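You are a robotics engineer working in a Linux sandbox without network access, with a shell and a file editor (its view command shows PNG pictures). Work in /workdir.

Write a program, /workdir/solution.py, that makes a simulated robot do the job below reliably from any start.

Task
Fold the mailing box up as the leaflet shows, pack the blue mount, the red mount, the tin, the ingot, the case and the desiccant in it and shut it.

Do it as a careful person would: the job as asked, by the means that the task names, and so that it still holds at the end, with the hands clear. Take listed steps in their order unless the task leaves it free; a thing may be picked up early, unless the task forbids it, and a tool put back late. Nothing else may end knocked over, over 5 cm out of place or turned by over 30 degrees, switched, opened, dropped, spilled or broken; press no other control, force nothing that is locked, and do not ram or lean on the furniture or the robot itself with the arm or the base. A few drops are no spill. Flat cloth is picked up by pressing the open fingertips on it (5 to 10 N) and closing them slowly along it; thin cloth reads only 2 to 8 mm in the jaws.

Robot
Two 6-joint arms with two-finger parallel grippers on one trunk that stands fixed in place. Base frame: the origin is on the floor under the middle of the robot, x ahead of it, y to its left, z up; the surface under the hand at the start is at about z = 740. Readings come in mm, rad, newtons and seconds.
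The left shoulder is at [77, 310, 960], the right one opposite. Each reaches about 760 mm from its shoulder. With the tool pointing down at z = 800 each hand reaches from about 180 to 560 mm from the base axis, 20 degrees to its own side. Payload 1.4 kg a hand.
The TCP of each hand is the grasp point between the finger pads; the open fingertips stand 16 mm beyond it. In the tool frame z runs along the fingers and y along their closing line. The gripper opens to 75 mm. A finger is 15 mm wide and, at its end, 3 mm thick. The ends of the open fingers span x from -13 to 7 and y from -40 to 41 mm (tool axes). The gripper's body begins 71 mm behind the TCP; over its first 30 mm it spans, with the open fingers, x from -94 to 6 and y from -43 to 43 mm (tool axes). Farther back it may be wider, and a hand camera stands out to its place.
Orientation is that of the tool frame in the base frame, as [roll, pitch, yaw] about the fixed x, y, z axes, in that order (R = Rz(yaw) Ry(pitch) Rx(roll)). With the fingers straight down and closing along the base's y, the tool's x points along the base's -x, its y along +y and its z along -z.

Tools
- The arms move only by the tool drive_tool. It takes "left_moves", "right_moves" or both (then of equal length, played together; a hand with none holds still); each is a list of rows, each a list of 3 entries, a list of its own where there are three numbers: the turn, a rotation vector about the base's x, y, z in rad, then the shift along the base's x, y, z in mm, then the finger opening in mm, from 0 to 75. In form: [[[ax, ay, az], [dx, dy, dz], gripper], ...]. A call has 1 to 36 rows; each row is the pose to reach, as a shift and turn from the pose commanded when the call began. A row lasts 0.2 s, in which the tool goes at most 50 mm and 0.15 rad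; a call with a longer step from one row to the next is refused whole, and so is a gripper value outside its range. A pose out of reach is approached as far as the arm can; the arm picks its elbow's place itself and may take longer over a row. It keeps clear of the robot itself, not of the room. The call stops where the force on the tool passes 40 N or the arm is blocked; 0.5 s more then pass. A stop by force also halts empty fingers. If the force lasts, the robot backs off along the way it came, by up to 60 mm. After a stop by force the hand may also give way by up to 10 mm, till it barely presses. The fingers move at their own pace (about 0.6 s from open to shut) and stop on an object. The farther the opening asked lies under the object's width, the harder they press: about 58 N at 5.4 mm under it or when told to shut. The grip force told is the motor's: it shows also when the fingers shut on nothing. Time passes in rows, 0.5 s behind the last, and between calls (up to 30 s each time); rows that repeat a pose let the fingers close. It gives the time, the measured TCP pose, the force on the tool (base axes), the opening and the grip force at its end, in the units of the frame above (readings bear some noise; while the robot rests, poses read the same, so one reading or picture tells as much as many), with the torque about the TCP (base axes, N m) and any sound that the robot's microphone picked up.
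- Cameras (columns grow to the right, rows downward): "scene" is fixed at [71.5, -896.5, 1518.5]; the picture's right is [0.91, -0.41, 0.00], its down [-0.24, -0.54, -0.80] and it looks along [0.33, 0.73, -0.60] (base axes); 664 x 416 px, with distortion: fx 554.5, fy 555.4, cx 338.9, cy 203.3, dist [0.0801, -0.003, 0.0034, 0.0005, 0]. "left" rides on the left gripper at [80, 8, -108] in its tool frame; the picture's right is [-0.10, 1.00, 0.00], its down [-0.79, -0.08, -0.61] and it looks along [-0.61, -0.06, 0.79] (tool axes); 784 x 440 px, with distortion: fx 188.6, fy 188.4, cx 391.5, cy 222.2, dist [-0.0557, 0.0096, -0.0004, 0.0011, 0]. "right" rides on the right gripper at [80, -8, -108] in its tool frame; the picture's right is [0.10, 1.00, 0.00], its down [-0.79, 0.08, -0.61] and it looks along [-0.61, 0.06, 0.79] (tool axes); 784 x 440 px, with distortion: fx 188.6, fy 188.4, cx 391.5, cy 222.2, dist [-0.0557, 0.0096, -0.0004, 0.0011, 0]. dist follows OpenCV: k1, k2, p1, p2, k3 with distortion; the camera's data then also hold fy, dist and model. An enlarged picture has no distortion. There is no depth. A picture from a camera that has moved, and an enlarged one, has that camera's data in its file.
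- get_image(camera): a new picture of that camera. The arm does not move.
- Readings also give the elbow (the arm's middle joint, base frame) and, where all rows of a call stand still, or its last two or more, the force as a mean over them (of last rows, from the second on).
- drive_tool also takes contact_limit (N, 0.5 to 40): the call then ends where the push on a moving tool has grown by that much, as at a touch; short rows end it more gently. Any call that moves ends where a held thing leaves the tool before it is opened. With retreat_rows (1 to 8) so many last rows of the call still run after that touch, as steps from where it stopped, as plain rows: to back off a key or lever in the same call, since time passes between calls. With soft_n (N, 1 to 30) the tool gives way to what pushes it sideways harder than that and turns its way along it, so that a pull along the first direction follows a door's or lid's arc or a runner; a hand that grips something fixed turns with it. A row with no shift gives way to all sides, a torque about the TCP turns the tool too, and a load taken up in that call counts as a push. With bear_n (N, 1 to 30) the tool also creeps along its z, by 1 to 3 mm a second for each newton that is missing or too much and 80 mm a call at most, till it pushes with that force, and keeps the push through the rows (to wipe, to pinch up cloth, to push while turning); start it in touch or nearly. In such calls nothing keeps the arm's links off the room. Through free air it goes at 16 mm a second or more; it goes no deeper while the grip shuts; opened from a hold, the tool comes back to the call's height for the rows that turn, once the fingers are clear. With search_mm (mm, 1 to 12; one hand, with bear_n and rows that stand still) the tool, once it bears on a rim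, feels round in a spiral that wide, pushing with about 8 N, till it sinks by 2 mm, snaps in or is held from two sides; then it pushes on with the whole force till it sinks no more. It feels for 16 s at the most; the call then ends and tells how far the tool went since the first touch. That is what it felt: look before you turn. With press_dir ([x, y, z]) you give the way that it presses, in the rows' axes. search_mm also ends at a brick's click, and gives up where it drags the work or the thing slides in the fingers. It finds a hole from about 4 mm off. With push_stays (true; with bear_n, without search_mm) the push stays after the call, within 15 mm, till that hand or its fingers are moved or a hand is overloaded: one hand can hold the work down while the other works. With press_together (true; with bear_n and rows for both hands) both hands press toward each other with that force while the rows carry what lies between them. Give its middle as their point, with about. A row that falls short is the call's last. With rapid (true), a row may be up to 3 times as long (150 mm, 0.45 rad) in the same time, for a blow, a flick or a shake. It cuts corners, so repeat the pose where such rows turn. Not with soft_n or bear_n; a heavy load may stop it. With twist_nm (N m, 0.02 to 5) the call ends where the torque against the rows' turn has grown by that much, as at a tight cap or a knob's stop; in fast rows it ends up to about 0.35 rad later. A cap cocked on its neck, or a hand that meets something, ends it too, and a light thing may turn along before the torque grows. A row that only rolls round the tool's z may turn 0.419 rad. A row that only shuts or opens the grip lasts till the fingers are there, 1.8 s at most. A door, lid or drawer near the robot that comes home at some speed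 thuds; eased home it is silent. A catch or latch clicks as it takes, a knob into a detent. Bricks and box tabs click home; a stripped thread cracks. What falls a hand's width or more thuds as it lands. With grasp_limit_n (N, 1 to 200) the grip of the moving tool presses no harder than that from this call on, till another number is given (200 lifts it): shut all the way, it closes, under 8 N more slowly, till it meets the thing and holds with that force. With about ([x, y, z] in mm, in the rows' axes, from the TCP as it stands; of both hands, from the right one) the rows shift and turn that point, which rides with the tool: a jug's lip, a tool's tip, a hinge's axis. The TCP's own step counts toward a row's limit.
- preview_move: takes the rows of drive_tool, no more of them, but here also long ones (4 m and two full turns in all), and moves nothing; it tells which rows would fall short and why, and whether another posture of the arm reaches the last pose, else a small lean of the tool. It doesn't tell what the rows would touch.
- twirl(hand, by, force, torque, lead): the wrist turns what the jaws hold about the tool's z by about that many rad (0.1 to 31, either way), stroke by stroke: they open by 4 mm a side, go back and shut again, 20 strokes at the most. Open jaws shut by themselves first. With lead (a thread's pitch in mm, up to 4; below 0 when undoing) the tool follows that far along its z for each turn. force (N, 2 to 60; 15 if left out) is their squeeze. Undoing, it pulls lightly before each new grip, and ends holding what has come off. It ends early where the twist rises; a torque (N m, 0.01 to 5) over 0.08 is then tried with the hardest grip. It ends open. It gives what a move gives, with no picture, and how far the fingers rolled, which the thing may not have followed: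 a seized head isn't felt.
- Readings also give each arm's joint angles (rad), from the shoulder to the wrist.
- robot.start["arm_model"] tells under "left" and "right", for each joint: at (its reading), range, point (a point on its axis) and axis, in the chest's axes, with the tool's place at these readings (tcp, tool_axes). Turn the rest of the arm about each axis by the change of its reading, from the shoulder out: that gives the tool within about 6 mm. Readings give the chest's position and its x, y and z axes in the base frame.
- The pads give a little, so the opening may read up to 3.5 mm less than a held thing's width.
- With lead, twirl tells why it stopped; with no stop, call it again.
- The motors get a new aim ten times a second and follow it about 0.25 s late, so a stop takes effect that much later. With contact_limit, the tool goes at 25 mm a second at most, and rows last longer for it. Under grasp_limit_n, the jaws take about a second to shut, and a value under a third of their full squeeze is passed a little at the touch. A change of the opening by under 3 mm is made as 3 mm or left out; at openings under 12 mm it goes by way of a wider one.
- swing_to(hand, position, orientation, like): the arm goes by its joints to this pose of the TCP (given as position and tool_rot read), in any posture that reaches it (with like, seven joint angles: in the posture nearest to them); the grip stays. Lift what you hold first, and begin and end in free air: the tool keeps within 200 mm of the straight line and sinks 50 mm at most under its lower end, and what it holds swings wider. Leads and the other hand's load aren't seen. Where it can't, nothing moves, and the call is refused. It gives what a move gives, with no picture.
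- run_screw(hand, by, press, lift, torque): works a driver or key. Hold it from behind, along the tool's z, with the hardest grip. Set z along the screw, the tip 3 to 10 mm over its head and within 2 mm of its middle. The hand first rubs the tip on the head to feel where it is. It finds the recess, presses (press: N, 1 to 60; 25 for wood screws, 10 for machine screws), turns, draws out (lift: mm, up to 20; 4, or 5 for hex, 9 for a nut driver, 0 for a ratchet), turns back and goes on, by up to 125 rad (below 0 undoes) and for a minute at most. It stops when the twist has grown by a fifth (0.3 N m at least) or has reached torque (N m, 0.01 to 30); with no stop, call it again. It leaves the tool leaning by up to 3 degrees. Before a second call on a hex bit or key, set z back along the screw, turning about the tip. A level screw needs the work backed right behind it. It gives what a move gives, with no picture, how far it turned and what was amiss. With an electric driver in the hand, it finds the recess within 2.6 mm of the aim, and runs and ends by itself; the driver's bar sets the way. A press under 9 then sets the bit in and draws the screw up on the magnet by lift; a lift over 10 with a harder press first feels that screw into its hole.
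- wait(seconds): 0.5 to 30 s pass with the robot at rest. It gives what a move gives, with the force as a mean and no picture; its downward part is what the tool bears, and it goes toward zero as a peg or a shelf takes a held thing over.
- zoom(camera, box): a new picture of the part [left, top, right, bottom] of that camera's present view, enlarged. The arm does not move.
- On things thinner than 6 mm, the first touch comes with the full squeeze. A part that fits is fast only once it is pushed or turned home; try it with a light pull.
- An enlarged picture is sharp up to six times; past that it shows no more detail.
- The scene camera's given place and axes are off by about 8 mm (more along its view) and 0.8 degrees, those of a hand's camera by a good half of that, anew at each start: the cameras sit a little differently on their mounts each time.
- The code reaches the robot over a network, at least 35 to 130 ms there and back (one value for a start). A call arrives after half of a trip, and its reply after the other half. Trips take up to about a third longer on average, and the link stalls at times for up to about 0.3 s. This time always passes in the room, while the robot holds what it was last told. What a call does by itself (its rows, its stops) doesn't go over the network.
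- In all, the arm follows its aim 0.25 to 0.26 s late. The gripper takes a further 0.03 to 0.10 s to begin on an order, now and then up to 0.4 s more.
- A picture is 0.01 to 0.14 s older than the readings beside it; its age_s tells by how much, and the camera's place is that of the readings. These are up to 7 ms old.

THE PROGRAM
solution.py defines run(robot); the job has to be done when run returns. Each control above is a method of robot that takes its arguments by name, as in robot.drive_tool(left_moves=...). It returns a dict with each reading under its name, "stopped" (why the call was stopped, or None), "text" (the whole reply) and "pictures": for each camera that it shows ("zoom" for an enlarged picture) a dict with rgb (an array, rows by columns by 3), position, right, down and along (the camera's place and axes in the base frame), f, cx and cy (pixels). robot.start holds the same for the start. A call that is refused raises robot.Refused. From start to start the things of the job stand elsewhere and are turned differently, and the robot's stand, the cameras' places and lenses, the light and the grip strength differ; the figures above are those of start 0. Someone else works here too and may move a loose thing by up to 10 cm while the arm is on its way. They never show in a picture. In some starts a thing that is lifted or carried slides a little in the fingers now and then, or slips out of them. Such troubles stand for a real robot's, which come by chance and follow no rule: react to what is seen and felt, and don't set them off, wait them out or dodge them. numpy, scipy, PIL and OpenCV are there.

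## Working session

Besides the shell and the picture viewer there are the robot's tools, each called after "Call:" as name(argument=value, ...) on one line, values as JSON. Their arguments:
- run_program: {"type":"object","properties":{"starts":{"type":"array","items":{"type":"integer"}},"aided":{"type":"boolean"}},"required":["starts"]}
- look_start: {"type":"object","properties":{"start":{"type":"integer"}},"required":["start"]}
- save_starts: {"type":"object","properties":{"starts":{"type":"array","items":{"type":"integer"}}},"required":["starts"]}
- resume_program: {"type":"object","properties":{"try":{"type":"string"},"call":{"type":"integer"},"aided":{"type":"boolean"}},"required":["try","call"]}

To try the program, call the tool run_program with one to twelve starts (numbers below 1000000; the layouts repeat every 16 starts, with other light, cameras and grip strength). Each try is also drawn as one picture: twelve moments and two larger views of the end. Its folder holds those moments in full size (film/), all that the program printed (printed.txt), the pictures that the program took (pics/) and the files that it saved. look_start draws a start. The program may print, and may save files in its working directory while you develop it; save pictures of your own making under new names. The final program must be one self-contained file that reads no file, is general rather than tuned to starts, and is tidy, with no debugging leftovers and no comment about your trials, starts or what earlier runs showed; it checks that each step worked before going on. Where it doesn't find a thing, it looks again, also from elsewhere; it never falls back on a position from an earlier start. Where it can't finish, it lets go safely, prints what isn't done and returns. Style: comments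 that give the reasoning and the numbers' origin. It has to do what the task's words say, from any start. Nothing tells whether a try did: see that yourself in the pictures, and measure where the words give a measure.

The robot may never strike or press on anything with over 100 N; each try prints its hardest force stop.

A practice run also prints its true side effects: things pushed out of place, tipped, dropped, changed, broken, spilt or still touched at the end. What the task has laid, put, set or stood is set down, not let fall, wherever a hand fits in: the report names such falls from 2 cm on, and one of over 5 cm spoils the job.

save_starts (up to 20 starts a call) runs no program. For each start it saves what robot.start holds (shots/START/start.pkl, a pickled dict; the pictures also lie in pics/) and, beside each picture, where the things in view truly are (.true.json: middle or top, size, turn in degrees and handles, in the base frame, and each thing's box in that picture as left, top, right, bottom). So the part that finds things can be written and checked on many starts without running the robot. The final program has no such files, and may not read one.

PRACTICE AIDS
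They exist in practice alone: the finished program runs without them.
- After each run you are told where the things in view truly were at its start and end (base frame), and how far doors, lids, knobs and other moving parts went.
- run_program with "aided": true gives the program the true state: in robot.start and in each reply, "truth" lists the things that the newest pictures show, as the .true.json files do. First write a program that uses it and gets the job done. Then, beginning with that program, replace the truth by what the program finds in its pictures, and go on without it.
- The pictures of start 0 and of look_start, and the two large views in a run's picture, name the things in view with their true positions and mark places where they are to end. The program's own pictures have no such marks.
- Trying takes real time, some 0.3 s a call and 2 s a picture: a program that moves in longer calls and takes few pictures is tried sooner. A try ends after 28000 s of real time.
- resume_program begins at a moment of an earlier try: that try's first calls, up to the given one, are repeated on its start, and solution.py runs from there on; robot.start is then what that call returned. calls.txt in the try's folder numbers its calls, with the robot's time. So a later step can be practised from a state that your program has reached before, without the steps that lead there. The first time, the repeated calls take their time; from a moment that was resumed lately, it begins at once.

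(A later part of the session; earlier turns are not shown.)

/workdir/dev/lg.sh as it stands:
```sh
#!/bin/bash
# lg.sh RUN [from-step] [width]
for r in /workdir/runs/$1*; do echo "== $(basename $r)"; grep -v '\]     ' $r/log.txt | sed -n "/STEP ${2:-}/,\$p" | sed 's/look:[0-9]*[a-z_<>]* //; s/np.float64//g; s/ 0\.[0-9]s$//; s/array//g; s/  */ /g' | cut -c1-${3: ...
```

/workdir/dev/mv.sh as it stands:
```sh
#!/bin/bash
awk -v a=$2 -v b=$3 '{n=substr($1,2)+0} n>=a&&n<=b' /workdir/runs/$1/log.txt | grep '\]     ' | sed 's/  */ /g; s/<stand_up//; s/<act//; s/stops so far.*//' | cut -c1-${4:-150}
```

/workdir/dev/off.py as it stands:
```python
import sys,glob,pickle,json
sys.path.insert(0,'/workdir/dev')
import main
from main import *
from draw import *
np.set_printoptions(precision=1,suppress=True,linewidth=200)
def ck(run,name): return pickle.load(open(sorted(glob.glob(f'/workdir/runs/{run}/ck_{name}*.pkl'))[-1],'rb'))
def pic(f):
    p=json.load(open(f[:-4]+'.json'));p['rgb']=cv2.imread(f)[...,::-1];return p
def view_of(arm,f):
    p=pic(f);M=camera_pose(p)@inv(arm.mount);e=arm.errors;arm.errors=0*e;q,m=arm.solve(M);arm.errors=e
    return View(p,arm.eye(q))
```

```bash
cd /workdir; bash dev/lg.sh 079 fold_front_wall 200
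```

```text
== 079_start0
[397 660s] STEP fold_front_wall cpu 26
[436 737s] LOOK True [399.6 137.6 0.4] moved [ 0.9 -0.3 0. ] err [ 1.6 -2.4 0.4] ev [295.3 327. ] {'front wall': (90, 89.6), 'wall top': (81, 70.3), 'inner wall': (99, 106.7)}
[436 737s] RAISE a pose is out of reach call:20 play:282 swing:349 travel:859
[436 737s] LETGO
[446 752s] LOOK True [399.2 137.8 0.4] moved [-0.5 0.2 0. ] err [ 1.2 -2.2 0.4] ev [314.6 342. ] {'front wall': (91, 89.6), 'wall top': (81, 70.3), 'inner wall': (99, 106.7)}
[446 752s] RAISE a pose is out of reach call:20 play:282 swing:349 travel:859
[446 752s] LETGO
[456 768s] LOOK True [399.2 137.6 0.4] moved [ 0.1 -0.1 0. ] err [ 1.2 -2.4 0.4] ev [314.2 342. ] {'front wall': (90, 89.6), 'wall top': (81, 70.3), 'inner wall': (99, 106.7)}
[456 768s] RAISE a pose is out of reach call:20 play:282 swing:349 travel:859
[456 768s] LETGO
[466 784s] LOOK True [398.6 137.7 0.4] moved [-0.7 0.1 -0. ] err [ 0.6 -2.3 0.4] ev [321.3 343. ] {'front wall': (91, 89.6), 'wall top': (81, 70.3), 'inner wall': (99, 106.7)}
[466 784s] RAISE the front wall has not clicked home fold_front_wall:1627 run:87 run:5 <module>:74
[466 784s] FAILED Failed('the front wall has not clicked home') run:87 fold_front_wall:1627 repeat:1293
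== 079_start10
[329 544s] STEP fold_front_wall cpu 16
[344 576s] RAISE a pose is out of reach call:20 play:282 grip:331 roll_front_wall:1594
[344 576s] LETGO
[362 601s] LOOK True [392.5 136.6 -0.6] moved [-8.9 0.6 -0.9] err [ -9.5 -34.4 -0.6] ev [284. 333.] {'front wall': (100, 51.6), 'inner wall': (9, 63.3)}
[362 601s] RAISE a pose is out of reach call:20 play:282 swing:349 travel:859
[362 601s] LETGO
[363 601s] RAISE swing_to was refused: it found no way there; nothing moved call:20 recover:353 travel:858 rest:880
[371 616s] LOOK True [391.9 138.6 -0.5] moved [-0.6 2. 0.1] err [-10.1 -32.4 -0.5] ev [280.8 316. ] {'front wall': (99, 51.6), 'inner wall': (11, 63.3)}
[372 617s] RAISE a pose is out of reach call:20 play:282 swing:349 travel:859
[372 617s] LETGO
[373 617s] RAISE swing_to was refused: it found no way there; nothing moved call:20 recover:353 travel:858 rest:880
[381 631s] LOOK True [391.6 138.3 -0.5] moved [-0.3 -0.4 0. ] err [-10.4 -32.7 -0.5] ev [277.9 310. ] {'front wall': (98, 51.6), 'inner wall': (12, 63.3), 'near back ear': (-4, -7.7), 'far front ear':
[382 633s] RAISE a pose is out of reach call:20 play:282 swing:349 travel:859
[382 633s] LETGO
[383 633s] RAISE swing_to was refused: it found no way there; nothing moved call:20 recover:353 travel:858 rest:880
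[391 647s] LOOK True [391.2 137.4 -0.5] moved [-0.4 -0.9 -0. ] err [-10.8 -33.6 -0.5] ev [282.9 312. ] {'front wall': (98, 51.6), 'inner wall': (12, 63.3), 'near back ear': (-4, -7.7), 'far front ear'
[391 647s] RAISE the front wall has not clicked home fold_front_wall:1627 run:87 run:5 <module>:74
[391 647s] FAILED Failed('the front wall has not clicked home') run:87 fold_front_wall:1627 repeat:1293
== 079_start3
[335 565s] STEP fold_front_wall cpu 17
[374 642s] LOOK True [400.8 137.2 0.7] moved [ 0.7 -0.6 0. ] err [ 9.8 -4.8 -0.3] ev [304.5 330. ] {'front wall': (90, 89.7), 'wall top': (81, 70.1), 'inner wall': (99, 107.6)}
[374 642s] RAISE a pose is out of reach call:20 play:282 swing:349 travel:859
[374 642s] LETGO
[384 657s] LOOK True [401. 137.6 0.8] moved [0.2 0.4 0. ] err [10. -4.4 -0.2] ev [345.5 369. ] {'front wall': (91, 89.7), 'wall top': (81, 70.1), 'inner wall': (99, 107.6)}
[384 657s] RAISE a pose is out of reach call:20 play:282 swing:349 travel:859
[384 657s] LETGO
[394 673s] LOOK True [401.3 137.4 0.8] moved [ 0.3 -0.2 0. ] err [10.3 -4.6 -0.2] ev [353.7 377. ] {'front wall': (91, 89.7), 'wall top': (81, 70.1), 'inner wall': (99, 107.6)}
[394 673s] RAISE a pose is out of reach call:20 play:282 swing:349 travel:859
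[394 673s] LETGO
[404 688s] LOOK True [401.5 137.7 0.9] moved [0.2 0.3 0.1] err [10.5 -4.3 -0.1] ev [353.1 373. ] {'front wall': (90, 89.7), 'wall top': (81, 70.1), 'inner wall': (99, 107.6)}
[404 688s] RAISE the front wall has not clicked home fold_front_wall:1627 run:87 run:5 <module>:74
[404 688s] FAILED Failed('the front wall has not clicked home') run:87 fold_front_wall:1627 repeat:1293
== 079_start7
[335 579s] STEP fold_front_wall cpu 17
[374 656s] LOOK True [403.9 136.7 0.6] moved [0.4 0.3 0.2] err [10.9 -4.3 -0.4] ev [296. 328.] {'front wall': (91, 89.6), 'wall top': (81, 70.3), 'inner wall': (99, 107.0)}
[374 656s] RAISE a pose is out of reach call:20 play:282 swing:349 travel:859
[374 656s] LETGO
[375 656s] RAISE swing_to was refused: it found no way there; nothing moved call:20 recover:353 travel:858 rest:880
[383 672s] LOOK True [403.5 136.9 0.6] moved [-0.4 0.2 0. ] err [10.5 -4.1 -0.4] ev [272.9 295. ] {'front wall': (91, 89.6), 'wall top': (81, 70.3), 'inner wall': (99, 107.0)}
[384 673s] RAISE a pose is out of reach call:20 play:282 swing:349 travel:859
[384 673s] LETGO
[394 688s] LOOK True [403. 137. 0.5] moved [-0.5 0.1 -0.1] err [10. -4. -0.5] ev [289. 311.] {'front wall': (91, 89.6), 'wall top': (81, 70.3), 'inner wall': (99, 107.0)}
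[394 688s] RAISE a pose is out of reach call:20 play:282 swing:349 travel:859
[394 688s] LETGO
[404 704s] LOOK True [402.5 136.9 0.5] moved [-0.5 -0.1 0. ] err [ 9.5 -4.1 -0.5] ev [288.9 323. ] {'front wall': (90, 89.6), 'wall top': (81, 70.3), 'inner wall': (99, 107.0)}
[404 704s] RAISE the front wall has not clicked home fold_front_wall:1627 run:87 run:5 <module>:74
[404 704s] FAILED Failed('the front wall has not clicked home') run:87 fold_front_wall:1627 repeat:1293
```

```bash
cd /workdir && grep -h "out of reach" runs/079_start*/full.txt | cut -c1-400 | head -12; bash dev/lg.sh 079_start3 gauge 170 | head -42
```

```text
== 079_start3
[0 0s] STEP gauge cpu 0
[38 56s] FIT left [5.5 2.2 2.2 3. 1.9 1.7 2.5 2.4 3.6 2.3 6. ] [ 0. -1. 1.2 -3.2 -0.8 2.1 0. 0. 0.4 0.9 0.3 -0.8 -0. -0. 0. -1.3 0.5 0.2 -0.1 1.4 4.7 -8.7] [448.6 154.3 2
[72 102s] FIT right [2.5 2.2 2.7 1.7 2.2 2.8 2.9 2.2 2.2 1.6 1.9] [-0.6 0.7 0.1 -1.9 -1. -2.3 0. 0.1 0.4 0.7 -0.2 -1.7 -0. -0.9 2.5 -2. -0.2 0.4 0.3 -4. 0.8 1.6] [448.6 1
[72 102s] ROOM 298.0 655.0 -6.0 0
[78 109s] LOOK True [449.5 154.2 24.4] moved [ 0.9 -0.1 0. ] err [ 9.5 -3.8 -0.6] ev [373. 373.] {}
[78 109s] STEP clear_way cpu 7
[97 136s] SURVEY ('blue', ([ 7., -1.])) ('red ', ([8., 0.])) ('tin', ([ 7., -1.])) ('ingo', ([ 4., -2.]), -2) ('case', ([ 5., -1.]), -1) ('desi', ([ 7., -2.]))
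[98 142s] STEP fold_far_side cpu 8
[104 148s] LOOK True [449.4 153.9 24.4] moved [-0.2 -0.3 0. ] err [ 9.4 -4.1 -0.6] ev [374. 374.] {}
[115 165s] LOOK True [402.6 151.3 21. ] moved [21.4 -2.6 -3.4] err [ 9.6 -3.7 0. ] ev [362.8 364. ] {'far side': (0, 0.1)}
[126 181s] LOOK True [386. 150.3 20. ] moved [10. -1. -1.] err [10. -3.7 -0. ] ev [344.7 346. ] {'far side': (0, 0.1)}
[135 203s] FORK far side (65.5, 61.7, -3.5, 0, 61.7) 14
[141 208s] LOOK True [384.9 150. 19.7] moved [-1.1 -0.3 -0.3] err [ 8.9 -4. -0.3] ev [340.7 342. ] {'far side': (14, 13.5)}
[150 231s] FORK far side (67.0, 45.1, -1, 18, 43.7) 28
[156 237s] LOOK True [370.4 144.7 18.3] moved [-14.6 -5.3 -1.4] err [ 9.4 -4.3 0.3] ev [293.8 296. ] {'far side': (23, 22.5)}
[165 258s] FORK far side (67.7, 52.3, -1, 10, 42.2) 37
[171 264s] LOOK True [351.6 139.7 16.5] moved [-18.8 -5.1 -1.8] err [ 8.6 -3.3 -0.5] ev [286.7 288. ] {'far side': (32, 29.9)}
[188 295s] LOOK True [405.6 181.7 0.3] moved [-4.4 -5.3 0.3] err [ 8.6 -4.3 0.3] ev [281.3 287. ] {'far side': (87, 86.4)}
[188 295s] STEP fold_near_side cpu 12
[197 317s] FORK near side (74.4, 69.4, -3.5, 0, 69.4) 14
[204 323s] LOOK True [419.5 182.5 1.8] moved [13.9 0.7 1.4] err [ 9.5 -4.5 -0.2] ev [314.4 325. ] {'near side': (15, 15.2)}
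[213 345s] FORK near side (74.4, 61.0, -1, 18, 43.4) 29
[220 351s] LOOK True [459.1 185.5 4.9] moved [39.6 3.1 3.2] err [ 9.1 -4.5 -0.1] ev [358.5 361. ] {'near side': (26, 27.7)}
[232 370s] LOOK True [437.9 186.6 3.8] moved [17.9 -0.4 -1.1] err [ 9.9 -4.4 -0.2] ev [334.4 337. ] {}
[241 391s] FORK near side (73.9, 55.2, -1, 10, 37.2) 41
[248 396s] LOOK True [473.8 190.6 6.9] moved [35.8 3.9 3.1] err [ 9.8 -4.4 -0.1] ev [366.9 371. ] {'near side': (36, 36.9)}
[260 415s] LOOK True [441.5 186.9 5. ] moved [21.5 -0.1 -1.9] err [ 9.5 -4.1 -0. ] ev [336. 338.] {}
[277 449s] LOOK True [384.9 162.6 0.2] moved [ 4.9 -3.4 0.2] err [ 8.9 -3.4 0.2] ev [311. 327.] {'near side': (85, 85.2)}
[277 449s] STEP fold_front_ears cpu 15
[297 490s] LOOK True [383. 161.7 0.6] moved [-1.9 -0.9 0.4] err [10. -3.3 -0.4] ev [315.8 332. ] {'near front ear': (89, 85.1)}
[317 536s] LOOK True [383.7 160.5 0.1] moved [ 0.7 -1.2 -0.5] err [ 9.7 -4.5 0.1] ev [296.7 324. ] {'near front ear': (89, 85.0), 'far front ear': (88, 85.1)}
[317 536s] STEP crease_front_wall cpu 17
[335 565s] LOOK True [400.1 137.8 0.7] moved [0.1 2.8 0.7] err [ 9.1 -4.2 -0.3] ev [305.9 329. ] {'front wall': (29, 26.5), 'near front ear': (89, 84.5), 'far front ear':
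[335 565s] STEP fold_front_wall cpu 17
[374 642s] LOOK True [400.8 137.2 0.7] moved [ 0.7 -0.6 0. ] err [ 9.8 -4.8 -0.3] ev [304.5 330. ] {'front wall': (90, 89.7), 'wall top': (81, 70.1), 'inner wall': (99, 1
[374 642s] RAISE a pose is out of reach call:20 play:282 swing:349 travel:859
[374 642s] LETGO
[384 657s] LOOK True [401. 137.6 0.8] moved [0.2 0.4 0. ] err [10. -4.4 -0.2] ev [345.5 369. ] {'front wall': (91, 89.7), 'wall top': (81, 70.1), 'inner wall': (99, 107.6
[384 657s] RAISE a pose is out of reach call:20 play:282 swing:349 travel:859
[384 657s] LETGO
[394 673s] LOOK True [401.3 137.4 0.8] moved [ 0.3 -0.2 0. ] err [10.3 -4.6 -0.2] ev [353.7 377. ] {'front wall': (91, 89.7), 'wall top': (81, 70.1), 'inner wall': (99, 1
```

```bash
cd /workdir && bash dev/mv.sh 079_start3 335 376 190; bash dev/mv.sh 079_start10 329 350 190
```

```text
[336 570s] hold:1452 l tip [-0.2 49.4 79.4] lag [-0.2 -0.6 -0.4] o 0.0 F [-3.5, -1.3, -0.9] m 42 
[337 571s] hold:1452 l tip [ 0.3 49.8 19.3] lag [ 0.3 -0.2 1.3] o 0.0 F [5.3, 1.6, 0.0] m 53 
[338 574s] hold:1453 l tip [-0.1 54. 1.8] lag [-0.1 4. -1.2] o 0.0 F [1.3, 0.8, 18.5] m 56 
[339 576s] roll_front_wall:1582 r tip [ 0.9 -207.8 82.6] lag [ 0.8 -1.6 2.8] o 3.8 F [-7.8, -2.9, 2.0] m 60 
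[340 577s] roll_front_wall:1582 r tip [ 2. -207. 29.6] lag [ 1.9 -0.7 2.5] o 3.8 F [0.0, -0.4, 1.9] m 63 
[341 582s] follow:1576<roll_front_wall r tip [ -0.2 -102.7 85.8] lag [-0.6 7.3 1.9] o 45.6 F [-4.4, -6.3, -2.1] m 36 
[342 583s] follow:1576<roll_front_wall r tip [ -0.8 -92. 84.7] lag [-1.1 6.2 1.8] o 45.6 F [-2.4, -6.6, 1.7] m 30 
[343 585s] follow:1576<roll_front_wall r tip [ -0.2 -86.6 83.3] lag [-0.5 3.8 4.1] o 45.6 F [4.5, 1.4, 4.6] m 30 
[344 586s] follow:1576<roll_front_wall r tip [ -0.3 -78.9 75.8] lag [-0.6 2.5 3.9] o 45.6 F [-0.5, -2.4, 5.6] m 29 
[345 588s] follow:1576<roll_front_wall r tip [ 0. -72.3 65.9] lag [-0.3 2.4 4.1] o 45.8 F [-1.0, -1.1, 5.7] m 30 
[346 590s] follow:1576<roll_front_wall r tip [ 1.7 -71.2 51. ] lag [ 1.5 -0. 0.6] o 45.8 F [-1.0, 0.2, 5.4] m 32 
[347 591s] follow:1576<roll_front_wall r tip [ -1. -70.8 38.3] lag [-1. 1.2 -4.7] o 43.0 F [-9.2, -11.0, 4.5] m 25 
[348 593s] follow:1576<roll_front_wall r tip [ -1.5 -76.2 25.8] lag [ -1.5 -3.2 -10.2] o 43.0 F [-0.7, 0.0, 6.4] m 26 
[349 594s] follow:1576<roll_front_wall r tip [ -3.8 -78. 2. ] lag [ -3.8 -2.5 -26. ] o 37.2 F [2.3, 3.3, 4.8] m 30 
[350 597s] roll_front_wall:1593 r tip [ -3.4 -79.9 2.8] lag [-3.4 3.1 -3.2] o 8.4 F [1.6, 3.0, 4.7] m 33 
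[351 598s] roll_front_wall:1594 r tip [ -4.3 -86.6 1.5] lag [-4.3 -3.6 -4.5] o 24.5 F [2.1, 3.1, 4.9] m 32 
[352 600s] roll_front_wall:1595 r tip [ -1.2 -81.3 78.2] lag [-1.2 1.7 -1.8] o 24.5 F [9.5, 8.5, 0.8] m 20 
[353 601s] unhold:1457 l tip [-2. 52.8 30.3] lag [-1.7 -0.3 -1.6] o 0.0 F [8.1, 1.1, -2.7] m 51 
[354 602s] rest:880 l tip [-1.9 52.9 78.3] lag [-1.6 -0.2 -1.5] o 0.0 F [3.8, -0.5, -2.6] m 42 
[355 605s] rest:880 l tip [-65.6 310.3 207.3] lag [ 0.8 -2.8 -2.7] o 74.6 F [-7.3, -3.3, -4.5] m 10 
[356 609s] press_wall_top:1601 r tip [ 0.8 -84.1 76.2] lag [ 0.8 -2.1 -2.4] o 50.4 F [-7.4, -8.3, -1.1] m 25 
[357 610s] press_wall_top:1601 r tip [ 2.1 -82.8 66.8] lag [ 2.1 -0.8 4.8] o 50.4 F [6.6, 7.3, 1.5] m 28 
[358 613s] press_wall_top:1602 r tip [ -4. -83.2 49.4] lag [-4. -1.2 -2.6] o 50.4 F [0.8, -0.1, 19.6] m 29 
[359 614s] press_wall_top:1603 r tip [ -1.7 -83.7 78.3] lag [-1.7 -1.7 -8.7] o 50.4 F [-2.3, -2.6, -3.3] m 23 
[360 616s] press_wall_top:1601 r tip [-50.3 -82.5 75.7] lag [-0.3 -0.5 -2.9] o 50.4 F [5.0, 7.2, 1.2] m 32 
[361 616s] press_wall_top:1601 r tip [-48.8 -80.3 67.1] lag [1.2 1.7 5.1] o 50.4 F [2.2, 0.8, 1.4] m 35 
[362 620s] press_wall_top:1602 r tip [-54.9 -82.3 49.4] lag [-4.9 -0.2 -2.6] o 50.4 F [-0.3, -1.5, 18.9] m 36 
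[363 621s] press_wall_top:1603 r tip [-51.7 -82.4 83. ] lag [-1.7 -0.4 -4. ] o 50.4 F [1.5, 0.0, -1.7] m 31 
[364 623s] press_wall_top:1601 r tip [ 49.7 -80.6 81.2] lag [-0.3 1.4 2.6] o 50.4 F [-4.2, -2.8, 1.0] m 7 
[365 624s] press_wall_top:1601 r tip [ 48.5 -82.5 60. ] lag [-1.5 -0.5 -2. ] o 50.4 F [8.5, 8.6, -0.3] m 14 
[366 628s] press_wall_top:1602 r tip [ 43.8 -79.8 49.8] lag [-6.2 2.2 -2.2] o 50.4 F [0.4, 0.4, 19.1] m 17 
[367 629s] press_wall_top:1603 r tip [ 49.1 -81.7 86.2] lag [-0.7 0.4 -0.7] o 50.4 F [-2.8, -3.3, 0.4] m 7 
[368 633s] rest:880<look r tip [ -74.7 -435.2 210.5] lag [0.7 1.7 0.5] o 74.4 F [6.6, 0.9, 2.9] m 13 
[369 638s] look:906<repeat l tip [-70.3 23.2 124.3] lag [-0.3 3.2 -0.7] o 74.6 F [-4.1, 1.1, -1.6] m 30 
[372 640s] look:906<repeat l tip [101.6 18.6 127. ] lag [-3.5 -1.7 2. ] o 74.6 F [-8.3, 3.3, -1.2] m 34 
[375 642s] film {'fw': 89.7, 'wt': 70.1, 'iw': 107.6, 'nfe': 89.6, 'fs': 88.3, 'ffe': 89.6, 'fbe': -11.6} [391.0, 142.0, 741.0] 1.0
[330 549s] hold:1452 l tip [-0.6 49.2 78. ] lag [-0.6 -0.8 -2.2] o 0.0 F [3.2, 0.2, 0.1] m 46 
[331 550s] hold:1452 l tip [ 1.2 49.1 19.6] lag [ 1.2 -0.9 1.6] o 0.0 F [-2.1, 0.2, 1.3] m 55 
[332 553s] hold:1453 l tip [-2.1 52.5 -0.1] lag [-2.1 2.5 -3.1] o 0.0 F [0.5, -0.4, 17.3] m 56 
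[333 555s] roll_front_wall:1582 r tip [ 3.3 -209.6 83. ] lag [ 3.2 -3.5 2.7] o 4.8 F [-10.1, -1.7, 1.2] m 61 
[334 556s] roll_front_wall:1582 r tip [ 2. -206.7 30.6] lag [ 1.9 -0.6 3.1] o 4.8 F [-0.3, -0.5, 2.9] m 61 
[335 561s] follow:1576<roll_front_wall r tip [ 1.2 -104.7 85. ] lag [0.8 5.4 1.1] o 45.6 F [-3.3, -4.8, -0.7] m 41 
[336 562s] follow:1576<roll_front_wall r tip [ 0.4 -92.9 84.1] lag [0.1 5.3 1.2] o 45.6 F [-2.9, -6.0, 2.4] m 35 
[337 564s] follow:1576<roll_front_wall r tip [ 0.6 -90. 82.3] lag [0.4 0.3 3.1] o 45.6 F [-3.7, -6.4, 3.8] m 34 
[338 565s] follow:1576<roll_front_wall r tip [ 0.7 -80.4 76.1] lag [0.5 1. 4.2] o 45.7 F [-1.3, -3.7, 5.2] m 33 
[339 567s] follow:1576<roll_front_wall r tip [ 1.1 -73.4 64.3] lag [0.9 1.3 2.5] o 45.7 F [0.0, -0.6, 6.0] m 35 
[340 569s] follow:1576<roll_front_wall r tip [ 2. -72.4 50.9] lag [ 1.7 -1.2 0.5] o 45.9 F [-1.9, -1.6, 4.4] m 36 
[341 570s] follow:1576<roll_front_wall r tip [ 0.8 -73.8 38.1] lag [ 0.8 -1.8 -4.9] o 43.0 F [-3.2, -2.2, 4.9] m 30 
[342 572s] follow:1576<roll_front_wall r tip [ 0.5 -79.7 24.4] lag [ 0.5 -6.7 -11.6] o 43.0 F [0.4, 0.4, 7.1] m 30 
[343 574s] follow:1576<roll_front_wall r tip [ -4. -81.3 2.1] lag [ -4. -5.8 -25.9] o 37.4 F [1.2, 2.4, 5.1] m 33 
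[344 576s] roll_front_wall:1593 r tip [ -4.9 -81.4 1.3] lag [-4.9 1.6 -4.8] o 8.7 F [0.8, 0.5, 5.6] m 37 
[345 576s] film {'fw': 89.8, 'wt': 69.7, 'iw': 108.6, 'ns': 88.4, 'nfe': 89.6, 'nbe': -7.7, 'ffe': 89.6} [412.0, 138.0, 741.0] 0.0
[346 578s] let_go:871<repeat r tip [ -3.3 -81.9 2.1] lag [ 1.1 -1.1 -1. ] o 24.8 F [7.6, 7.9, 4.6] m 43 
[347 580s] let_go:872<repeat r tip [ -3.1 -81.1 2.9] lag [ 1.3 -0.3 -0.3] o 40.8 F [1.6, 2.3, 0.5] m 43 
[348 582s] let_go:873<repeat r tip [-18.3 -94.8 25.2] lag [ -8.1 -11.8 -22.1] o 40.8 F [5.0, 5.4, -1.9] m 43 
[349 582s] let_go:875<repeat r tip [-18.2 -95.1 94.5] lag [ -8. -12. -21.2] o 40.8 F [7.0, 8.7, -0.6] m 32 
[350 583s] let_go:871<repeat l tip [-1.9 52.1 0. ] lag [ 0.2 -0. -0. ] o 0.0 F [1.0, 0.1, 17.3] m 56 
```

```bash
cd /workdir && grep -c click runs/079_start*/full.txt runs/07[1-3]*/full.txt; grep -n "STEP fold_front_wall" runs/07[0-3]*/log.txt; grep -h "roll_front_wall\|press_wall\|film" runs/073_start14/log.txt | sed 's/  */ /g' | cut -c1-220 | head -60
```

```text
runs/079_start0/full.txt:0
runs/079_start10/full.txt:0
runs/079_start3/full.txt:0
runs/079_start7/full.txt:0
runs/071_start14/full.txt:0
runs/071_start6/full.txt:0
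runs/071_start7/full.txt:0
runs/071_start8/full.txt:0
runs/072_start7/full.txt:0
runs/073_start14/full.txt:1
runs/071_start14/log.txt:271:[373 673s] STEP fold_front_wall cpu 21
runs/073_start14/log.txt:1:[373 673s] STEP fold_front_wall cpu 1
[377 682s] roll_front_wall:1578<act r tip [ 2.8 -210.3 83.1] lag [ 2.6 -4.4 2.5] o 5.0 F [-0.2, 0.2, 4.7] m 60 stops so far: 2, the hardest at 40 N
[378 682s] film {'front wall': 25.4, 'wall top': 1.3, 'near side': 85.1, 'near back ear': -7.5, 'far side': 82.0} [400.0, 136.0, 741.0] 1.0
[379 683s] roll_front_wall:1578<act r tip [ 1.9 -209.8 29.7] lag [ 1.7 -3.8 1.9] o 5.0 F [-2.8, -0.5, 3.7] m 61 stops so far: 2, the hardest at 40 N
[380 683s] film {'front wall': 25.4, 'wall top': 1.3, 'near side': 85.1, 'near back ear': -7.5, 'far side': 82.0} [400.0, 136.0, 741.0] 1.0
[381 687s] follow:1572<roll_front_wall r tip [ 1.5 -103.8 87. ] lag [1.1 6.6 3.1] o 45.5 F [-1.5, -2.3, 0.1] m 38 stops so far: 2, the hardest at 40 N
[382 687s] film {'front wall': 88.7, 'wall top': 6.1, 'inner wall': 5.3, 'near side': 84.2, 'near front ear': 89.4, 'near back ear': -7.5, 'far front ear': 89.3} [400.0, 136.0, 741.0] 1.0
[383 689s] follow:1572<roll_front_wall r tip [ 0.2 -91.2 86.1] lag [-0.1 7. 3.1] o 45.5 F [-2.8, -5.7, 1.3] m 32 stops so far: 2, the hardest at 40 N
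[384 689s] film {'front wall': 91.1, 'wall top': 12.8, 'inner wall': 10.5, 'near side': 84.0, 'near front ear': 98.3, 'near back ear': -7.5, 'far front ear': 94.9} [400.0, 136.0, 741.0] 1.0
[385 690s] follow:1572<roll_front_wall r tip [ 0.1 -86.9 83.1] lag [-0.2 3.5 3.9] o 45.5 F [-2.4, -4.9, 3.8] m 31 stops so far: 2, the hardest at 40 N
[386 690s] film {'front wall': 91.8, 'wall top': 17.3, 'inner wall': 12.8, 'near side': 83.7, 'near front ear': 105.9, 'near back ear': -7.5, 'far front ear': 100.0} [400.0, 136.0, 741.0] 1.0
[387 692s] follow:1572<roll_front_wall r tip [ 0.3 -77.7 75.1] lag [0. 3.8 3.3] o 45.5 F [-2.2, -3.0, 4.3] m 30 stops so far: 2, the hardest at 40 N
[388 692s] film {'front wall': 91.8, 'wall top': 33.8, 'inner wall': 13.2, 'near side': 83.5, 'near front ear': 105.8, 'near back ear': -7.5, 'far front ear': 100.1} [400.0, 136.0, 741.0] 1.0
[389 694s] follow:1572<roll_front_wall r tip [ 0.9 -72.7 66.7] lag [0.6 1.9 4.9] o 45.5 F [-2.2, -2.6, 5.0] m 31 stops so far: 2, the hardest at 40 N
[390 694s] film {'front wall': 91.7, 'wall top': 48.6, 'inner wall': 14.6, 'near side': 83.4, 'near front ear': 104.0, 'near back ear': -7.5, 'far front ear': 99.4} [400.0, 136.0, 741.0] 1.0
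[391 696s] follow:1572<roll_front_wall r tip [ 2.3 -72. 55.7] lag [ 2. -0.8 5.4] o 45.9 F [0.0, -0.7, 6.5] m 32 stops so far: 2, the hardest at 40 N
[392 696s] film {'front wall': 91.1, 'wall top': 62.3, 'inner wall': 16.5, 'near side': 84.1, 'near front ear': 98.7, 'near back ear': -7.5, 'far front ear': 98.8} [400.0, 136.0, 741.0] 1.0
[393 697s] follow:1572<roll_front_wall r tip [ 0.7 -73. 36.5] lag [ 0.7 -1. -6.5] o 42.9 F [-1.2, -1.9, 4.2] m 27 stops so far: 2, the hardest at 40 N
[394 697s] film {'front wall': 90.3, 'wall top': 96.7, 'inner wall': 15.8, 'near side': 90.4, 'near front ear': 93.3, 'near back ear': -7.5, 'far front ear': 93.3} [400.0, 136.0, 741.0] 1.0
[395 699s] follow:1572<roll_front_wall r tip [ 0.8 -77.1 25.5] lag [ 0.7 -4.1 -10.6] o 42.9 F [0.4, 0.6, 5.5] m 28 stops so far: 2, the hardest at 40 N
[396 699s] film {'front wall': 90.6, 'wall top': 98.2, 'inner wall': 36.2, 'near side': 90.5, 'near front ear': 92.2, 'near back ear': -7.5, 'far front ear': 92.2} [400.0, 136.0, 741.0] 1.0
[397 700s] follow:1572<roll_front_wall r tip [ -2.3 -78.8 3. ] lag [ -2.3 -3.4 -25. ] o 37.3 F [3.7, 4.3, 4.5] m 30 stops so far: 2, the hardest at 40 N
[398 700s] film {'front wall': 90.4, 'wall top': 97.7, 'inner wall': 57.3, 'near side': 90.5, 'near front ear': 90.8, 'near back ear': -7.5, 'far front ear': 90.8} [400.0, 136.0, 741.0] 1.0
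[399 703s] roll_front_wall:1589<act r tip [ -2.6 -81.9 2.5] lag [-2.6 1.1 -3.5] o 8.9 F [-7.1, -6.0, 5.0] m 34 stops so far: 2, the hardest at 40 N
[400 703s] film {'front wall': 89.8, 'wall top': 74.1, 'inner wall': 106.2, 'near side': 88.5, 'near front ear': 89.6, 'near back ear': -7.5, 'far front ear': 89.6} [400.0, 136.0, 741.0] 1.0
[401 705s] roll_front_wall:1590<act r tip [ -2.9 -87.5 2.8] lag [-2.9 -4.5 -3.2] o 25.1 F [-2.2, -1.3, 4.8] m 33 stops so far: 2, the hardest at 40 N
[402 705s] film {'front wall': 89.5, 'wall top': 77.3, 'inner wall': 101.6, 'near side': 88.6, 'near front ear': 89.6, 'near back ear': -7.5, 'far front ear': 89.6} [400.0, 136.0, 741.0] 1.0
[403 706s] roll_front_wall:1591<act r tip [ 0.3 -83.1 76.4] lag [ 0.3 -0.1 -3.6] o 25.1 F [10.8, 12.2, -0.5] m 21 stops so far: 2, the hardest at 40 N
[404 706s] film {'front wall': 89.5, 'wall top': 78.2, 'inner wall': 100.7, 'near side': 88.6, 'near front ear': 89.6, 'near back ear': -7.5, 'far front ear': 89.6} [400.0, 136.0, 741.0] 1.0
[408 715s] press_wall_top:1597<act r tip [ 0.2 -85.1 74.6] lag [ 0.2 -3.1 -4. ] o 50.2 F [-4.5, -3.6, -0.7] m 27 stops so far: 2, the hardest at 40 N
[409 716s] press_wall_top:1597<act r tip [ 1.7 -83.7 64.2] lag [ 1.7 -1.7 2.2] o 50.2 F [2.2, 1.4, 0.7] m 30 stops so far: 2, the hardest at 40 N
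[410 719s] press_wall_top:1598<act r tip [ -4.1 -84.9 49.5] lag [-4.1 -2.9 -2.5] o 49.8 F [1.9, 0.7, 19.0] m 30 heard: click, click stops so far: 2, the hardest at 40 N
[411 720s] press_wall_top:1599<act r tip [ -0.7 -84.6 80.4] lag [-0.7 -2.6 -6.6] o 50.2 F [-0.8, 0.0, -2.4] m 25 stops so far: 2, the hardest at 40 N
[829 1440s] film {'front wall': 89.5, 'wall top': 80.8, 'inner wall': 98.2, 'near side': 90.1, 'near front ear': 89.6, 'far side': 88.7, 'far front ear': 89.6, 'far back ear': 83.4} [401.0, 45.0, 741.0] 1.0
[835 1445s] film {'front wall': 89.5, 'wall top': 80.8, 'inner wall': 98.2, 'near side': 90.1, 'near front ear': 89.6, 'far side': 88.7, 'far front ear': 89.6, 'far back ear': 83.4} [401.0, 45.0, 741.0] 1.0
[847 1457s] film {'front wall': 89.5, 'wall top': 80.8, 'inner wall': 98.2, 'back wall': 28.5, 'flap': 52.8, 'far side': 88.7, 'far front ear': 89.6, 'far back ear': 83.4} [401.0, 45.0, 741.0] 1.0
```

```bash
cd /workdir && for f in $(grep -l "click" runs/*/log.txt runs/*/printed.txt 2>/dev/null); do echo "== $f"; grep -n -B6 -m1 "heard" $f | sed 's/  */ /g; s/stops so far.*//' | cut -c1-200; done 2>/dev/null | tail -90
```

```text
== runs/047_start7/log.txt
6-[213] go r at[399.8 54.3 812.9] err[4.1 0.3 9.7] [ 0.2 -1. -0.3] F[-1.6, -2.3, 2.5] o50.3 
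7-[213] tip right [ -1.4 -85.6 50.6] o 50.3 grip 0.0
8-[214] 3 {'near side': 88.6, 'near front ear': 89.6, 'near back ear': -7.1, 'far side': 88.8, 'front wall': 89.6, 'wall top': 76.1, 'inner wall': 102.8} [402, 139, 741] 0.0
9-[215] go r at[398.6 54.8 811.2] err[16. 10.5 33. ] [ 2.7 -4.2 0.1] F[-0.1, -1.2, 9.3] o50.3 
10-[215] tip right [ -2.8 -85. 49. ] o 50.3 grip 0.0
11-[216] 10 {'near side': 88.7, 'near front ear': 89.6, 'near back ear': -7.1, 'far side': 88.7, 'front wall': 89.5, 'wall top': 79.7, 'inner wall': 99.3} [402, 139, 741] 0.0
12:[217] go r at[397.1 54.4 808.7] err[34.8 25.7 63.8] [ 6.3 -8.4 0.1] F[-0.6, -1.2, 18.8] o50.2 heard: click, click
== runs/069_start7/log.txt
237-[328 582s] rest:873<act l tip [-1.8 52.9 76.2] lag [-1.7 -0. -3.2] o 0.0 F [-0.5, -0.4, -1.2] m 43 
238-[329 585s] rest:873<act l tip [-64.3 309.8 206.6] lag [ 1.5 -2.1 -3.4] o 74.6 F [1.1, 1.6, -2.1] m 11 
239-[330 589s] press_wall_top:1540<act r tip [ 1.3 -85.7 77.2] lag [ 1.3 -3.7 -2.2] o 50.2 F [5.7, 6.6, 1.1] m 29 
240-[331 589s] film {'front wall': 89.5, 'wall top': 78.8, 'inner wall': 100.2, 'near side': 88.6, 'near front ear': 89.6, 'far side': 88.6, 'far front ear': 89.6} [391.0, 142.0, 741.0] 1.0
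241-[332 590s] press_wall_top:1540<act r tip [ 3.5 -83.5 67.6] lag [ 3.5 -1.5 5.6] o 50.2 F [0.9, 0.0, 1.7] m 32 
242-[333 590s] film {'front wall': 89.5, 'wall top': 78.8, 'inner wall': 100.2, 'near side': 88.6, 'near front ear': 89.6, 'far side': 88.6, 'far front ear': 89.6} [391.0, 142.0, 741.0] 1.0
243:[334 593s] press_wall_top:1541<act r tip [ -5.9 -85. 46.6] lag [-5.9 -2.9 -5.4] o 50.0 F [0.6, -2.9, 18.4] m 33 heard: click, click
== runs/071_start14/log.txt
== runs/073_start14/log.txt
32-[404 706s] film {'front wall': 89.5, 'wall top': 78.2, 'inner wall': 100.7, 'near side': 88.6, 'near front ear': 89.6, 'near back ear': -7.5, 'far front ear': 89.6} [400.0, 136.0, 741.0] 1.0
33-[405 708s] unhold:1453<act l tip [-3.6 53.4 28.8] lag [-1.8 -0.6 -1.5] o 0.0 F [-6.2, -1.7, 0.9] m 54 
34-[406 709s] rest:877<act l tip [-3.2 53.8 78. ] lag [-1.5 -0.2 -2.5] o 0.0 F [-3.1, -0.6, -3.0] m 44 
35-[407 712s] rest:877<act l tip [-66.2 312. 206.5] lag [-0.3 -1.6 -3.5] o 74.9 F [-0.4, 0.1, -2.8] m 13 
36-[408 715s] press_wall_top:1597<act r tip [ 0.2 -85.1 74.6] lag [ 0.2 -3.1 -4. ] o 50.2 F [-4.5, -3.6, -0.7] m 27 
37-[409 716s] press_wall_top:1597<act r tip [ 1.7 -83.7 64.2] lag [ 1.7 -1.7 2.2] o 50.2 F [2.2, 1.4, 0.7] m 30 
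38:[410 719s] press_wall_top:1598<act r tip [ -4.1 -84.9 49.5] lag [-4.1 -2.9 -2.5] o 49.8 F [1.9, 0.7, 19.0] m 30 heard: click, click 
== runs/079_start0/log.txt
== runs/079_start10/log.txt
== runs/079_start3/log.txt
== runs/079_start7/log.txt
```

```bash
cd /workdir && grep -n "roll_front_wall\|film" runs/069_start7/log.txt | sed 's/  */ /g; s/stops so far.*//' | cut -c1-210 | sed -n 1,200p | grep -A1 roll_front | tail -16; for s in 0 7; do bash dev/mv.sh 079_start$s 0 999 170 | grep -A1 "roll_front_wall:159[345]\|press_wall_top:1602" | head -12; done; bash dev/mv.sh 079_start7 374 385 200 | grep film
```

```text
220:[311 567s] follow:1519<roll_front_wall r tip [ 1.2 -78.1 54.1] lag [ 1. -6.6 4.6] o 35.5 F [-1.3, -3.5, 6.8] m 34 
221:[312 567s] film {'front wall': 91.5, 'wall top': 62.4, 'inner wall': 11.6, 'near side': 83.5, 'near front ear': 102.8, 'near back ear': -6.9, 'far front ear': 102.3} [391.0, 142.0, 741.0] 1.0
222:[313 569s] follow:1519<roll_front_wall r tip [ 0.7 -81.2 55.1] lag [ 0.7 -7.2 5.1] o 38.8 F [-0.9, -1.7, 8.5] m 26 
223:[314 569s] film {'front wall': 91.0, 'wall top': 64.1, 'inner wall': 11.7, 'near side': 83.6, 'near front ear': 102.1, 'near back ear': -6.9, 'far front ear': 102.0} [391.0, 142.0, 741.0] 1.0
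224:[315 570s] follow:1519<roll_front_wall r tip [ 0.2 -81.1 40.8] lag [ 0.2 -8.1 -4.2] o 38.6 F [2.0, 1.7, 9.6] m 27 
225:[316 570s] film {'front wall': 90.7, 'wall top': 98.8, 'inner wall': 13.6, 'near side': 91.3, 'near front ear': 94.1, 'near back ear': -6.9, 'far front ear': 93.8} [391.0, 142.0, 741.0] 1.0
226:[317 572s] follow:1519<roll_front_wall r tip [ 0.4 -80.5 35. ] lag [ 0.4 -7.9 -3. ] o 35.7 F [0.0, -1.9, 12.2] m 28 
227:[318 572s] film {'front wall': 90.7, 'wall top': 99.0, 'inner wall': 30.5, 'near side': 91.3, 'near front ear': 93.1, 'near back ear': -6.9, 'far front ear': 92.8} [391.0, 142.0, 741.0] 1.0
228:[319 574s] follow:1519<roll_front_wall r tip [ -2.5 -75.3 5. ] lag [ -2.5 -1.8 -23. ] o 31.6 F [-1.1, -0.1, 5.9] m 33 
229:[320 574s] film {'front wall': 90.4, 'wall top': 98.2, 'inner wall': 57.7, 'near side': 91.3, 'near front ear': 91.6, 'near back ear': -6.9, 'far front ear': 91.5} [391.0, 142.0, 741.0] 1.0
230:[321 577s] roll_front_wall:1532<act r tip [ -3.9 -80.3 1.6] lag [-3.9 2.7 -4.4] o 9.2 F [-0.5, 1.2, 5.3] m 36 
231:[322 577s] film {'front wall': 89.8, 'wall top': 74.6, 'inner wall': 105.6, 'near side': 88.6, 'near front ear': 89.6, 'near back ear': -6.9, 'far front ear': 89.6} [391.0, 142.0, 741.0] 1.0
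232:[323 578s] roll_front_wall:1533<act r tip [ -4.2 -86.7 1.5] lag [-4.2 -3.7 -4.5] o 25.2 F [2.0, 1.7, 4.7] m 35 
233:[324 578s] film {'front wall': 89.6, 'wall top': 77.5, 'inner wall': 101.4, 'near side': 88.6, 'near front ear': 89.6, 'near back ear': -6.9, 'far front ear': 89.6} [391.0, 142.0, 741.0] 1.0
234:[325 580s] roll_front_wall:1534<act r tip [ -1.3 -80.4 79. ] lag [-1.3 2.7 -1. ] o 25.2 F [-6.0, -6.9, -0.6] m 24 
235:[326 580s] film {'front wall': 89.5, 'wall top': 78.6, 'inner wall': 100.4, 'near side': 88.6, 'near front ear': 89.6, 'near back ear': -6.9, 'far front ear': 89.6} [391.0, 142.0, 741.0] 1.0
[412 692s] roll_front_wall:1593 r tip [ -2.9 -79.8 2.1] lag [-2.9 3.2 -3.9] o 8.8 F [2.4, 3.4, 4.4] m 31 
[413 694s] roll_front_wall:1594 r tip [ -3.1 -84.5 2.5] lag [-3.1 -1.5 -3.5] o 24.8 F [1.6, 2.4, 4.9] m 31 
[414 695s] roll_front_wall:1595 r tip [ -2. -80.6 74.7] lag [-2. 2.4 -5.3] o 24.8 F [-2.4, -3.3, -2.0] m 17 
[415 696s] unhold:1457 l tip [-2.6 55. 29.5] lag [-2.3 0.9 -1.5] o 0.0 F [8.5, -1.0, -4.3] m 54 
--
[420 708s] press_wall_top:1602 r tip [ -4.4 -83.8 48.9] lag [-4.4 -1.8 -3.1] o 49.5 F [-0.3, -2.2, 20.1] m 27 
[421 709s] press_wall_top:1603 r tip [ 0.1 -83.3 82.7] lag [ 0.1 -1.3 -4.3] o 49.8 F [-7.3, -8.8, -1.0] m 21 
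--
[424 714s] press_wall_top:1602 r tip [-54.2 -85. 49.2] lag [-4.2 -2.9 -2.8] o 49.5 F [3.1, 2.5, 20.3] m 35 
[425 716s] press_wall_top:1603 r tip [-50.1 -82.6 83.1] lag [-0.1 -0.6 -3.9] o 49.8 F [-5.8, -10.2, -1.6] m 29 
--
[428 723s] press_wall_top:1602 r tip [ 43.4 -81.2 49.9] lag [-6.6 0.8 -2.1] o 49.5 F [-2.8, -2.0, 19.0] m 9 
[350 612s] roll_front_wall:1593 r tip [ -4.7 -78.9 1.8] lag [-4.7 4.1 -4.2] o 8.8 F [1.7, 3.0, 4.7] m 37 
[351 613s] roll_front_wall:1594 r tip [ -6.3 -85.1 1.2] lag [-6.3 -2.1 -4.8] o 24.8 F [-1.5, -1.2, 4.2] m 35 
[352 614s] roll_front_wall:1595 r tip [ -0.6 -80.9 78.6] lag [-0.6 2.1 -1.4] o 24.8 F [-6.2, -7.3, -1.4] m 23 
[353 616s] unhold:1457 l tip [-1.1 51.8 29.7] lag [-1.1 -0.8 -2. ] o 0.0 F [0.3, 0.8, -4.2] m 50 
--
[358 628s] press_wall_top:1602 r tip [ -4.9 -83.9 48.2] lag [-4.9 -1.9 -3.8] o 49.6 F [2.8, 1.3, 19.6] m 33 
[359 629s] press_wall_top:1603 r tip [ -0.5 -82.7 79.9] lag [-0.5 -0.7 -7.1] o 50.0 F [-2.7, -4.3, -2.5] m 27 
--
[362 635s] press_wall_top:1602 r tip [-56.9 -83. 48.4] lag [-6.8 -1. -3.6] o 49.6 F [1.5, 0.8, 19.8] m 39 
[363 636s] press_wall_top:1603 r tip [-50.7 -83. 83. ] lag [-0.7 -1. -4. ] o 50.0 F [-3.0, -4.8, -2.9] m 34 
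--
[366 643s] press_wall_top:1602 r tip [ 42.7 -80.9 48.1] lag [-7.3 1.1 -3.9] o 49.6 F [3.0, 0.7, 19.8] m 21 
[375 656s] film {'fw': 89.6, 'wt': 70.3, 'iw': 107.0, 'nfe': 89.6, 'fs': 88.6, 'ffe': 89.6, 'fbe': -10.8} [393.0, 141.0, 742.0] 1.0
[385 673s] film {'fw': 89.6, 'wt': 70.3, 'iw': 107.0, 'nfe': 89.6, 'fs': 88.6, 'ffe': 89.6, 'fbe': -10.8} [393.0, 141.0, 742.0] 1.0
```

```bash
cd /workdir && sed -n 343,348p runs/079_start10/calls.txt | cut -c1-400; cat runs/079_start10/printed.txt | head; grep -h -i "reach" runs/0[5-7]*/full.txt runs/0[4-6]*/log.txt 2>/dev/null | sed 's/[0-9.]\+/N/g' | sed 's/.*\(.\{60\}reach.\{0,200\}\).*/\1/' | sort | uniq -c | sort -rn | head -20
```

```text
343 573.5 s drive_tool
344 576.3 s drive_tool
345 577.7 s drive_tool
346 577.8 s zoom
347 578.5 s drive_tool
348 580.3 s drive_tool
     21 [N Ns] LETGO a pose is out of the left arm's reach ['act:N', 'grab:N', 'move:N']
      8 [N Ns] LETGO Failed('the left hand stopped: out of reach') ['g:N', 'fork:N', 'approach:N', 'travel:N', 'swing:N', 'play:N']
      3 left hand out of reach, approached as far as the arm can: row N (row N: the arm would meet the other arm; short by N mm and N rad)
      3  N  N] lag [N -N N] o N F [N, -N, -N] m N  left hand out of reach, approached as far as the arm can: row N (row N: the arm would meet the robot's body; short by N mm and N rad) stops so far: N
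      2 left hand out of reach, approached as far as the arm can: row N (row N: joint N at its end (N is at the shoulder); short by N mm and N rad)
      2 [N Ns] FAILED Failed("a pose is out of the right arm's reach") run:N clear_way:N g:N transfer:N swing:N
      2 [N Ns] FAILED Failed("a pose is out of the right arm's reach") run:N clear_way:N g:N survey:N view:N swing:N
      2 N N  N] lag [N -N N] o N F [N, N, -N] m N  left hand out of reach, approached as far as the arm can: row N (row N: the arm would meet the robot's body; short by N mm and N rad) stops so far: N
      1 the commanded pose is now the measured one left hand out of reach, approached as far as the arm can: row N (row N: the arm would meet the robot's body; short by N mm and N rad) stops so far: N stopped in row N (left hand): the arm was blocked (arm near the robot's 
      1 s, offset, height, visible = viewNsteps(points, out, along, reach)
      1 [N] UNREACH left [-N  N   N] N [-N  N  N   N  N  N]
      1 [N] UNREACH left [  N N N] N [-N  N  N  N   N -N]
      1 [N Ns] LETGO the left hand stopped: out of reach ['act:N', 'stand_up:N', 'release:N', 'move:N', 'play:N']
      1 [N Ns] LETGO Failed("a pose is out of the left arm's reach") ['forkN:N', 'approach:N', 'travel:N', 'move:N']
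      1 N] lag [-N  -N   N] o N F [-N, N, -N] m N  left hand out of reach, approached as far as the arm can: row N (row N: the arm can't take that pose from this posture; short by N mm and N rad)
      1  N  N] lag [N -N  N] o N F [N, N, -N] m N  left hand out of reach, approached as far as the arm can: row N (row N: the arm would meet the robot's body; short by N mm and N rad) stops so far: N
      1  N  N] lag [N  -N N ] o N F [N, N, N] m N  left hand out of reach, approached as far as the arm can: row N (row N: the arm would meet the robot's body; short by N mm and N rad) stops so far: N
      1   N] lag [ N -N  N] o N F [N, -N, -N] m N  left hand out of reach, approached as far as the arm can: row N (row N: the arm would meet the robot's body; short by N mm and N rad) stops so far: N
```

```bash
cd /workdir/dev && cat lk.py; cat lkb.py; python3 lk.py 079_start10:362
```

```text
"""lk.py run look...: draws the fit and the truth"""
from off import *
TRUE={n:'mailing box '+n.replace('near','left').replace('far','right').replace('wing','lid wing').replace('flap','lid flap') for n in HINGES}
def load(f):
    vs,pose,ang,hinges,now=pickle.load(open(f,'rb'))
    return [View(p,M) for p,M in vs],Box(pose,ang),hinges,now
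if __name__=='__main__':
    ims=[]
    for a in sys.argv[1:]:
        run,n=a.split(':');views,box,hinges,now=load(f'/workdir/runs/{run}/looks/{int(n):04d}.pkl')
        print('prior',box.place,{k:round(v) for k,v in box.angles.items() if abs(v)>2})
        ok=main.track(views,box,hinges)
        print(ok,box.place,{k:(round(v),now.get(TRUE[k],{}).get('now')) for k,v in box.angles.items() if abs(v)>2 or k in hinges})
        ims+=[draw(v,box,txt=a)[40:700,200:1400] for v in views]
    sheet(ims,2,900)
"""lkb.py glob: re-tracks saved looks and lists the bad ones"""
from lk import *
import time,multiprocessing
def one(f):
    views,box,hinges,now=load(f);b=now.get('mailing box')
    if not b: return None
    for n,m in TRUE.items():
        if m in now and n not in hinges and abs(box.angles[n]-now[m]['now'])>6: box.angles[n]=now[m]['now']
    t=time.time();ok=main.track(views,box,hinges)
    return f,ok,box.place-[*b['centre'][:2],b['yaw']],{n:(round(box.angles[n]),now[m]['now']) for n,m in TRUE.items() if m in now and (n in hinges or abs(box.angles[n]-now[m]['now'])>5)},evidence(views,box),time.time()-t,len(views)
if __name__=='__main__':
    fs=sorted(f for a in sys.argv[1:] for f in glob.glob(f'/workdir/runs/{a}/looks/*.pkl'))
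    R=[r for r in multiprocessing.Pool(2).map(one,fs) if r];E=[];A=[]
    for run in sorted({r[0].split('/')[3] for r in R}):
        rs=[r for r in R if r[0].split('/')[3]==run];med=np.median([r[2] for r in rs],0)*[1,1,0]
        for f,ok,e,ang,ev,t,n in rs:
            e=e-med;E.append(e);d=max([abs(a-b) for a,b in ang.values()],default=0);A+=[a-b for a,b in ang.values()]
            if not ok or np.abs(e[:2]).max()>4 or abs(e[2])>1.5 or d>6: print(run,f[-8:-4],ok,e,ang,np.array(ev),n)
    print(len(R),'pose rms',np.sqrt(np.mean(np.square(E),0)),'angle med/p90',np.percentile(np.abs(A),[50,90]),'time',np.mean([r[5] for r in R]))
prior [401.4 136.    0.4] {'front wall': 48, 'wall top': 50, 'inner wall': 8, 'near side': 85, 'near front ear': 86, 'near back ear': -7, 'far side': 85, 'far front ear': 88, 'far back ear': -11}
True [392.5 136.6  -0.6] {'front wall': (100, 51.6), 'wall top': (52, 52.3), 'inner wall': (9, 63.3), 'near side': (84, 85.7), 'near front ear': (87, 85.6), 'near back ear': (-6, -7.7), 'far side': (85, 86.6), 'far front ear': (88, 85.6), 'far back ear': (-11, -11.6)}
```

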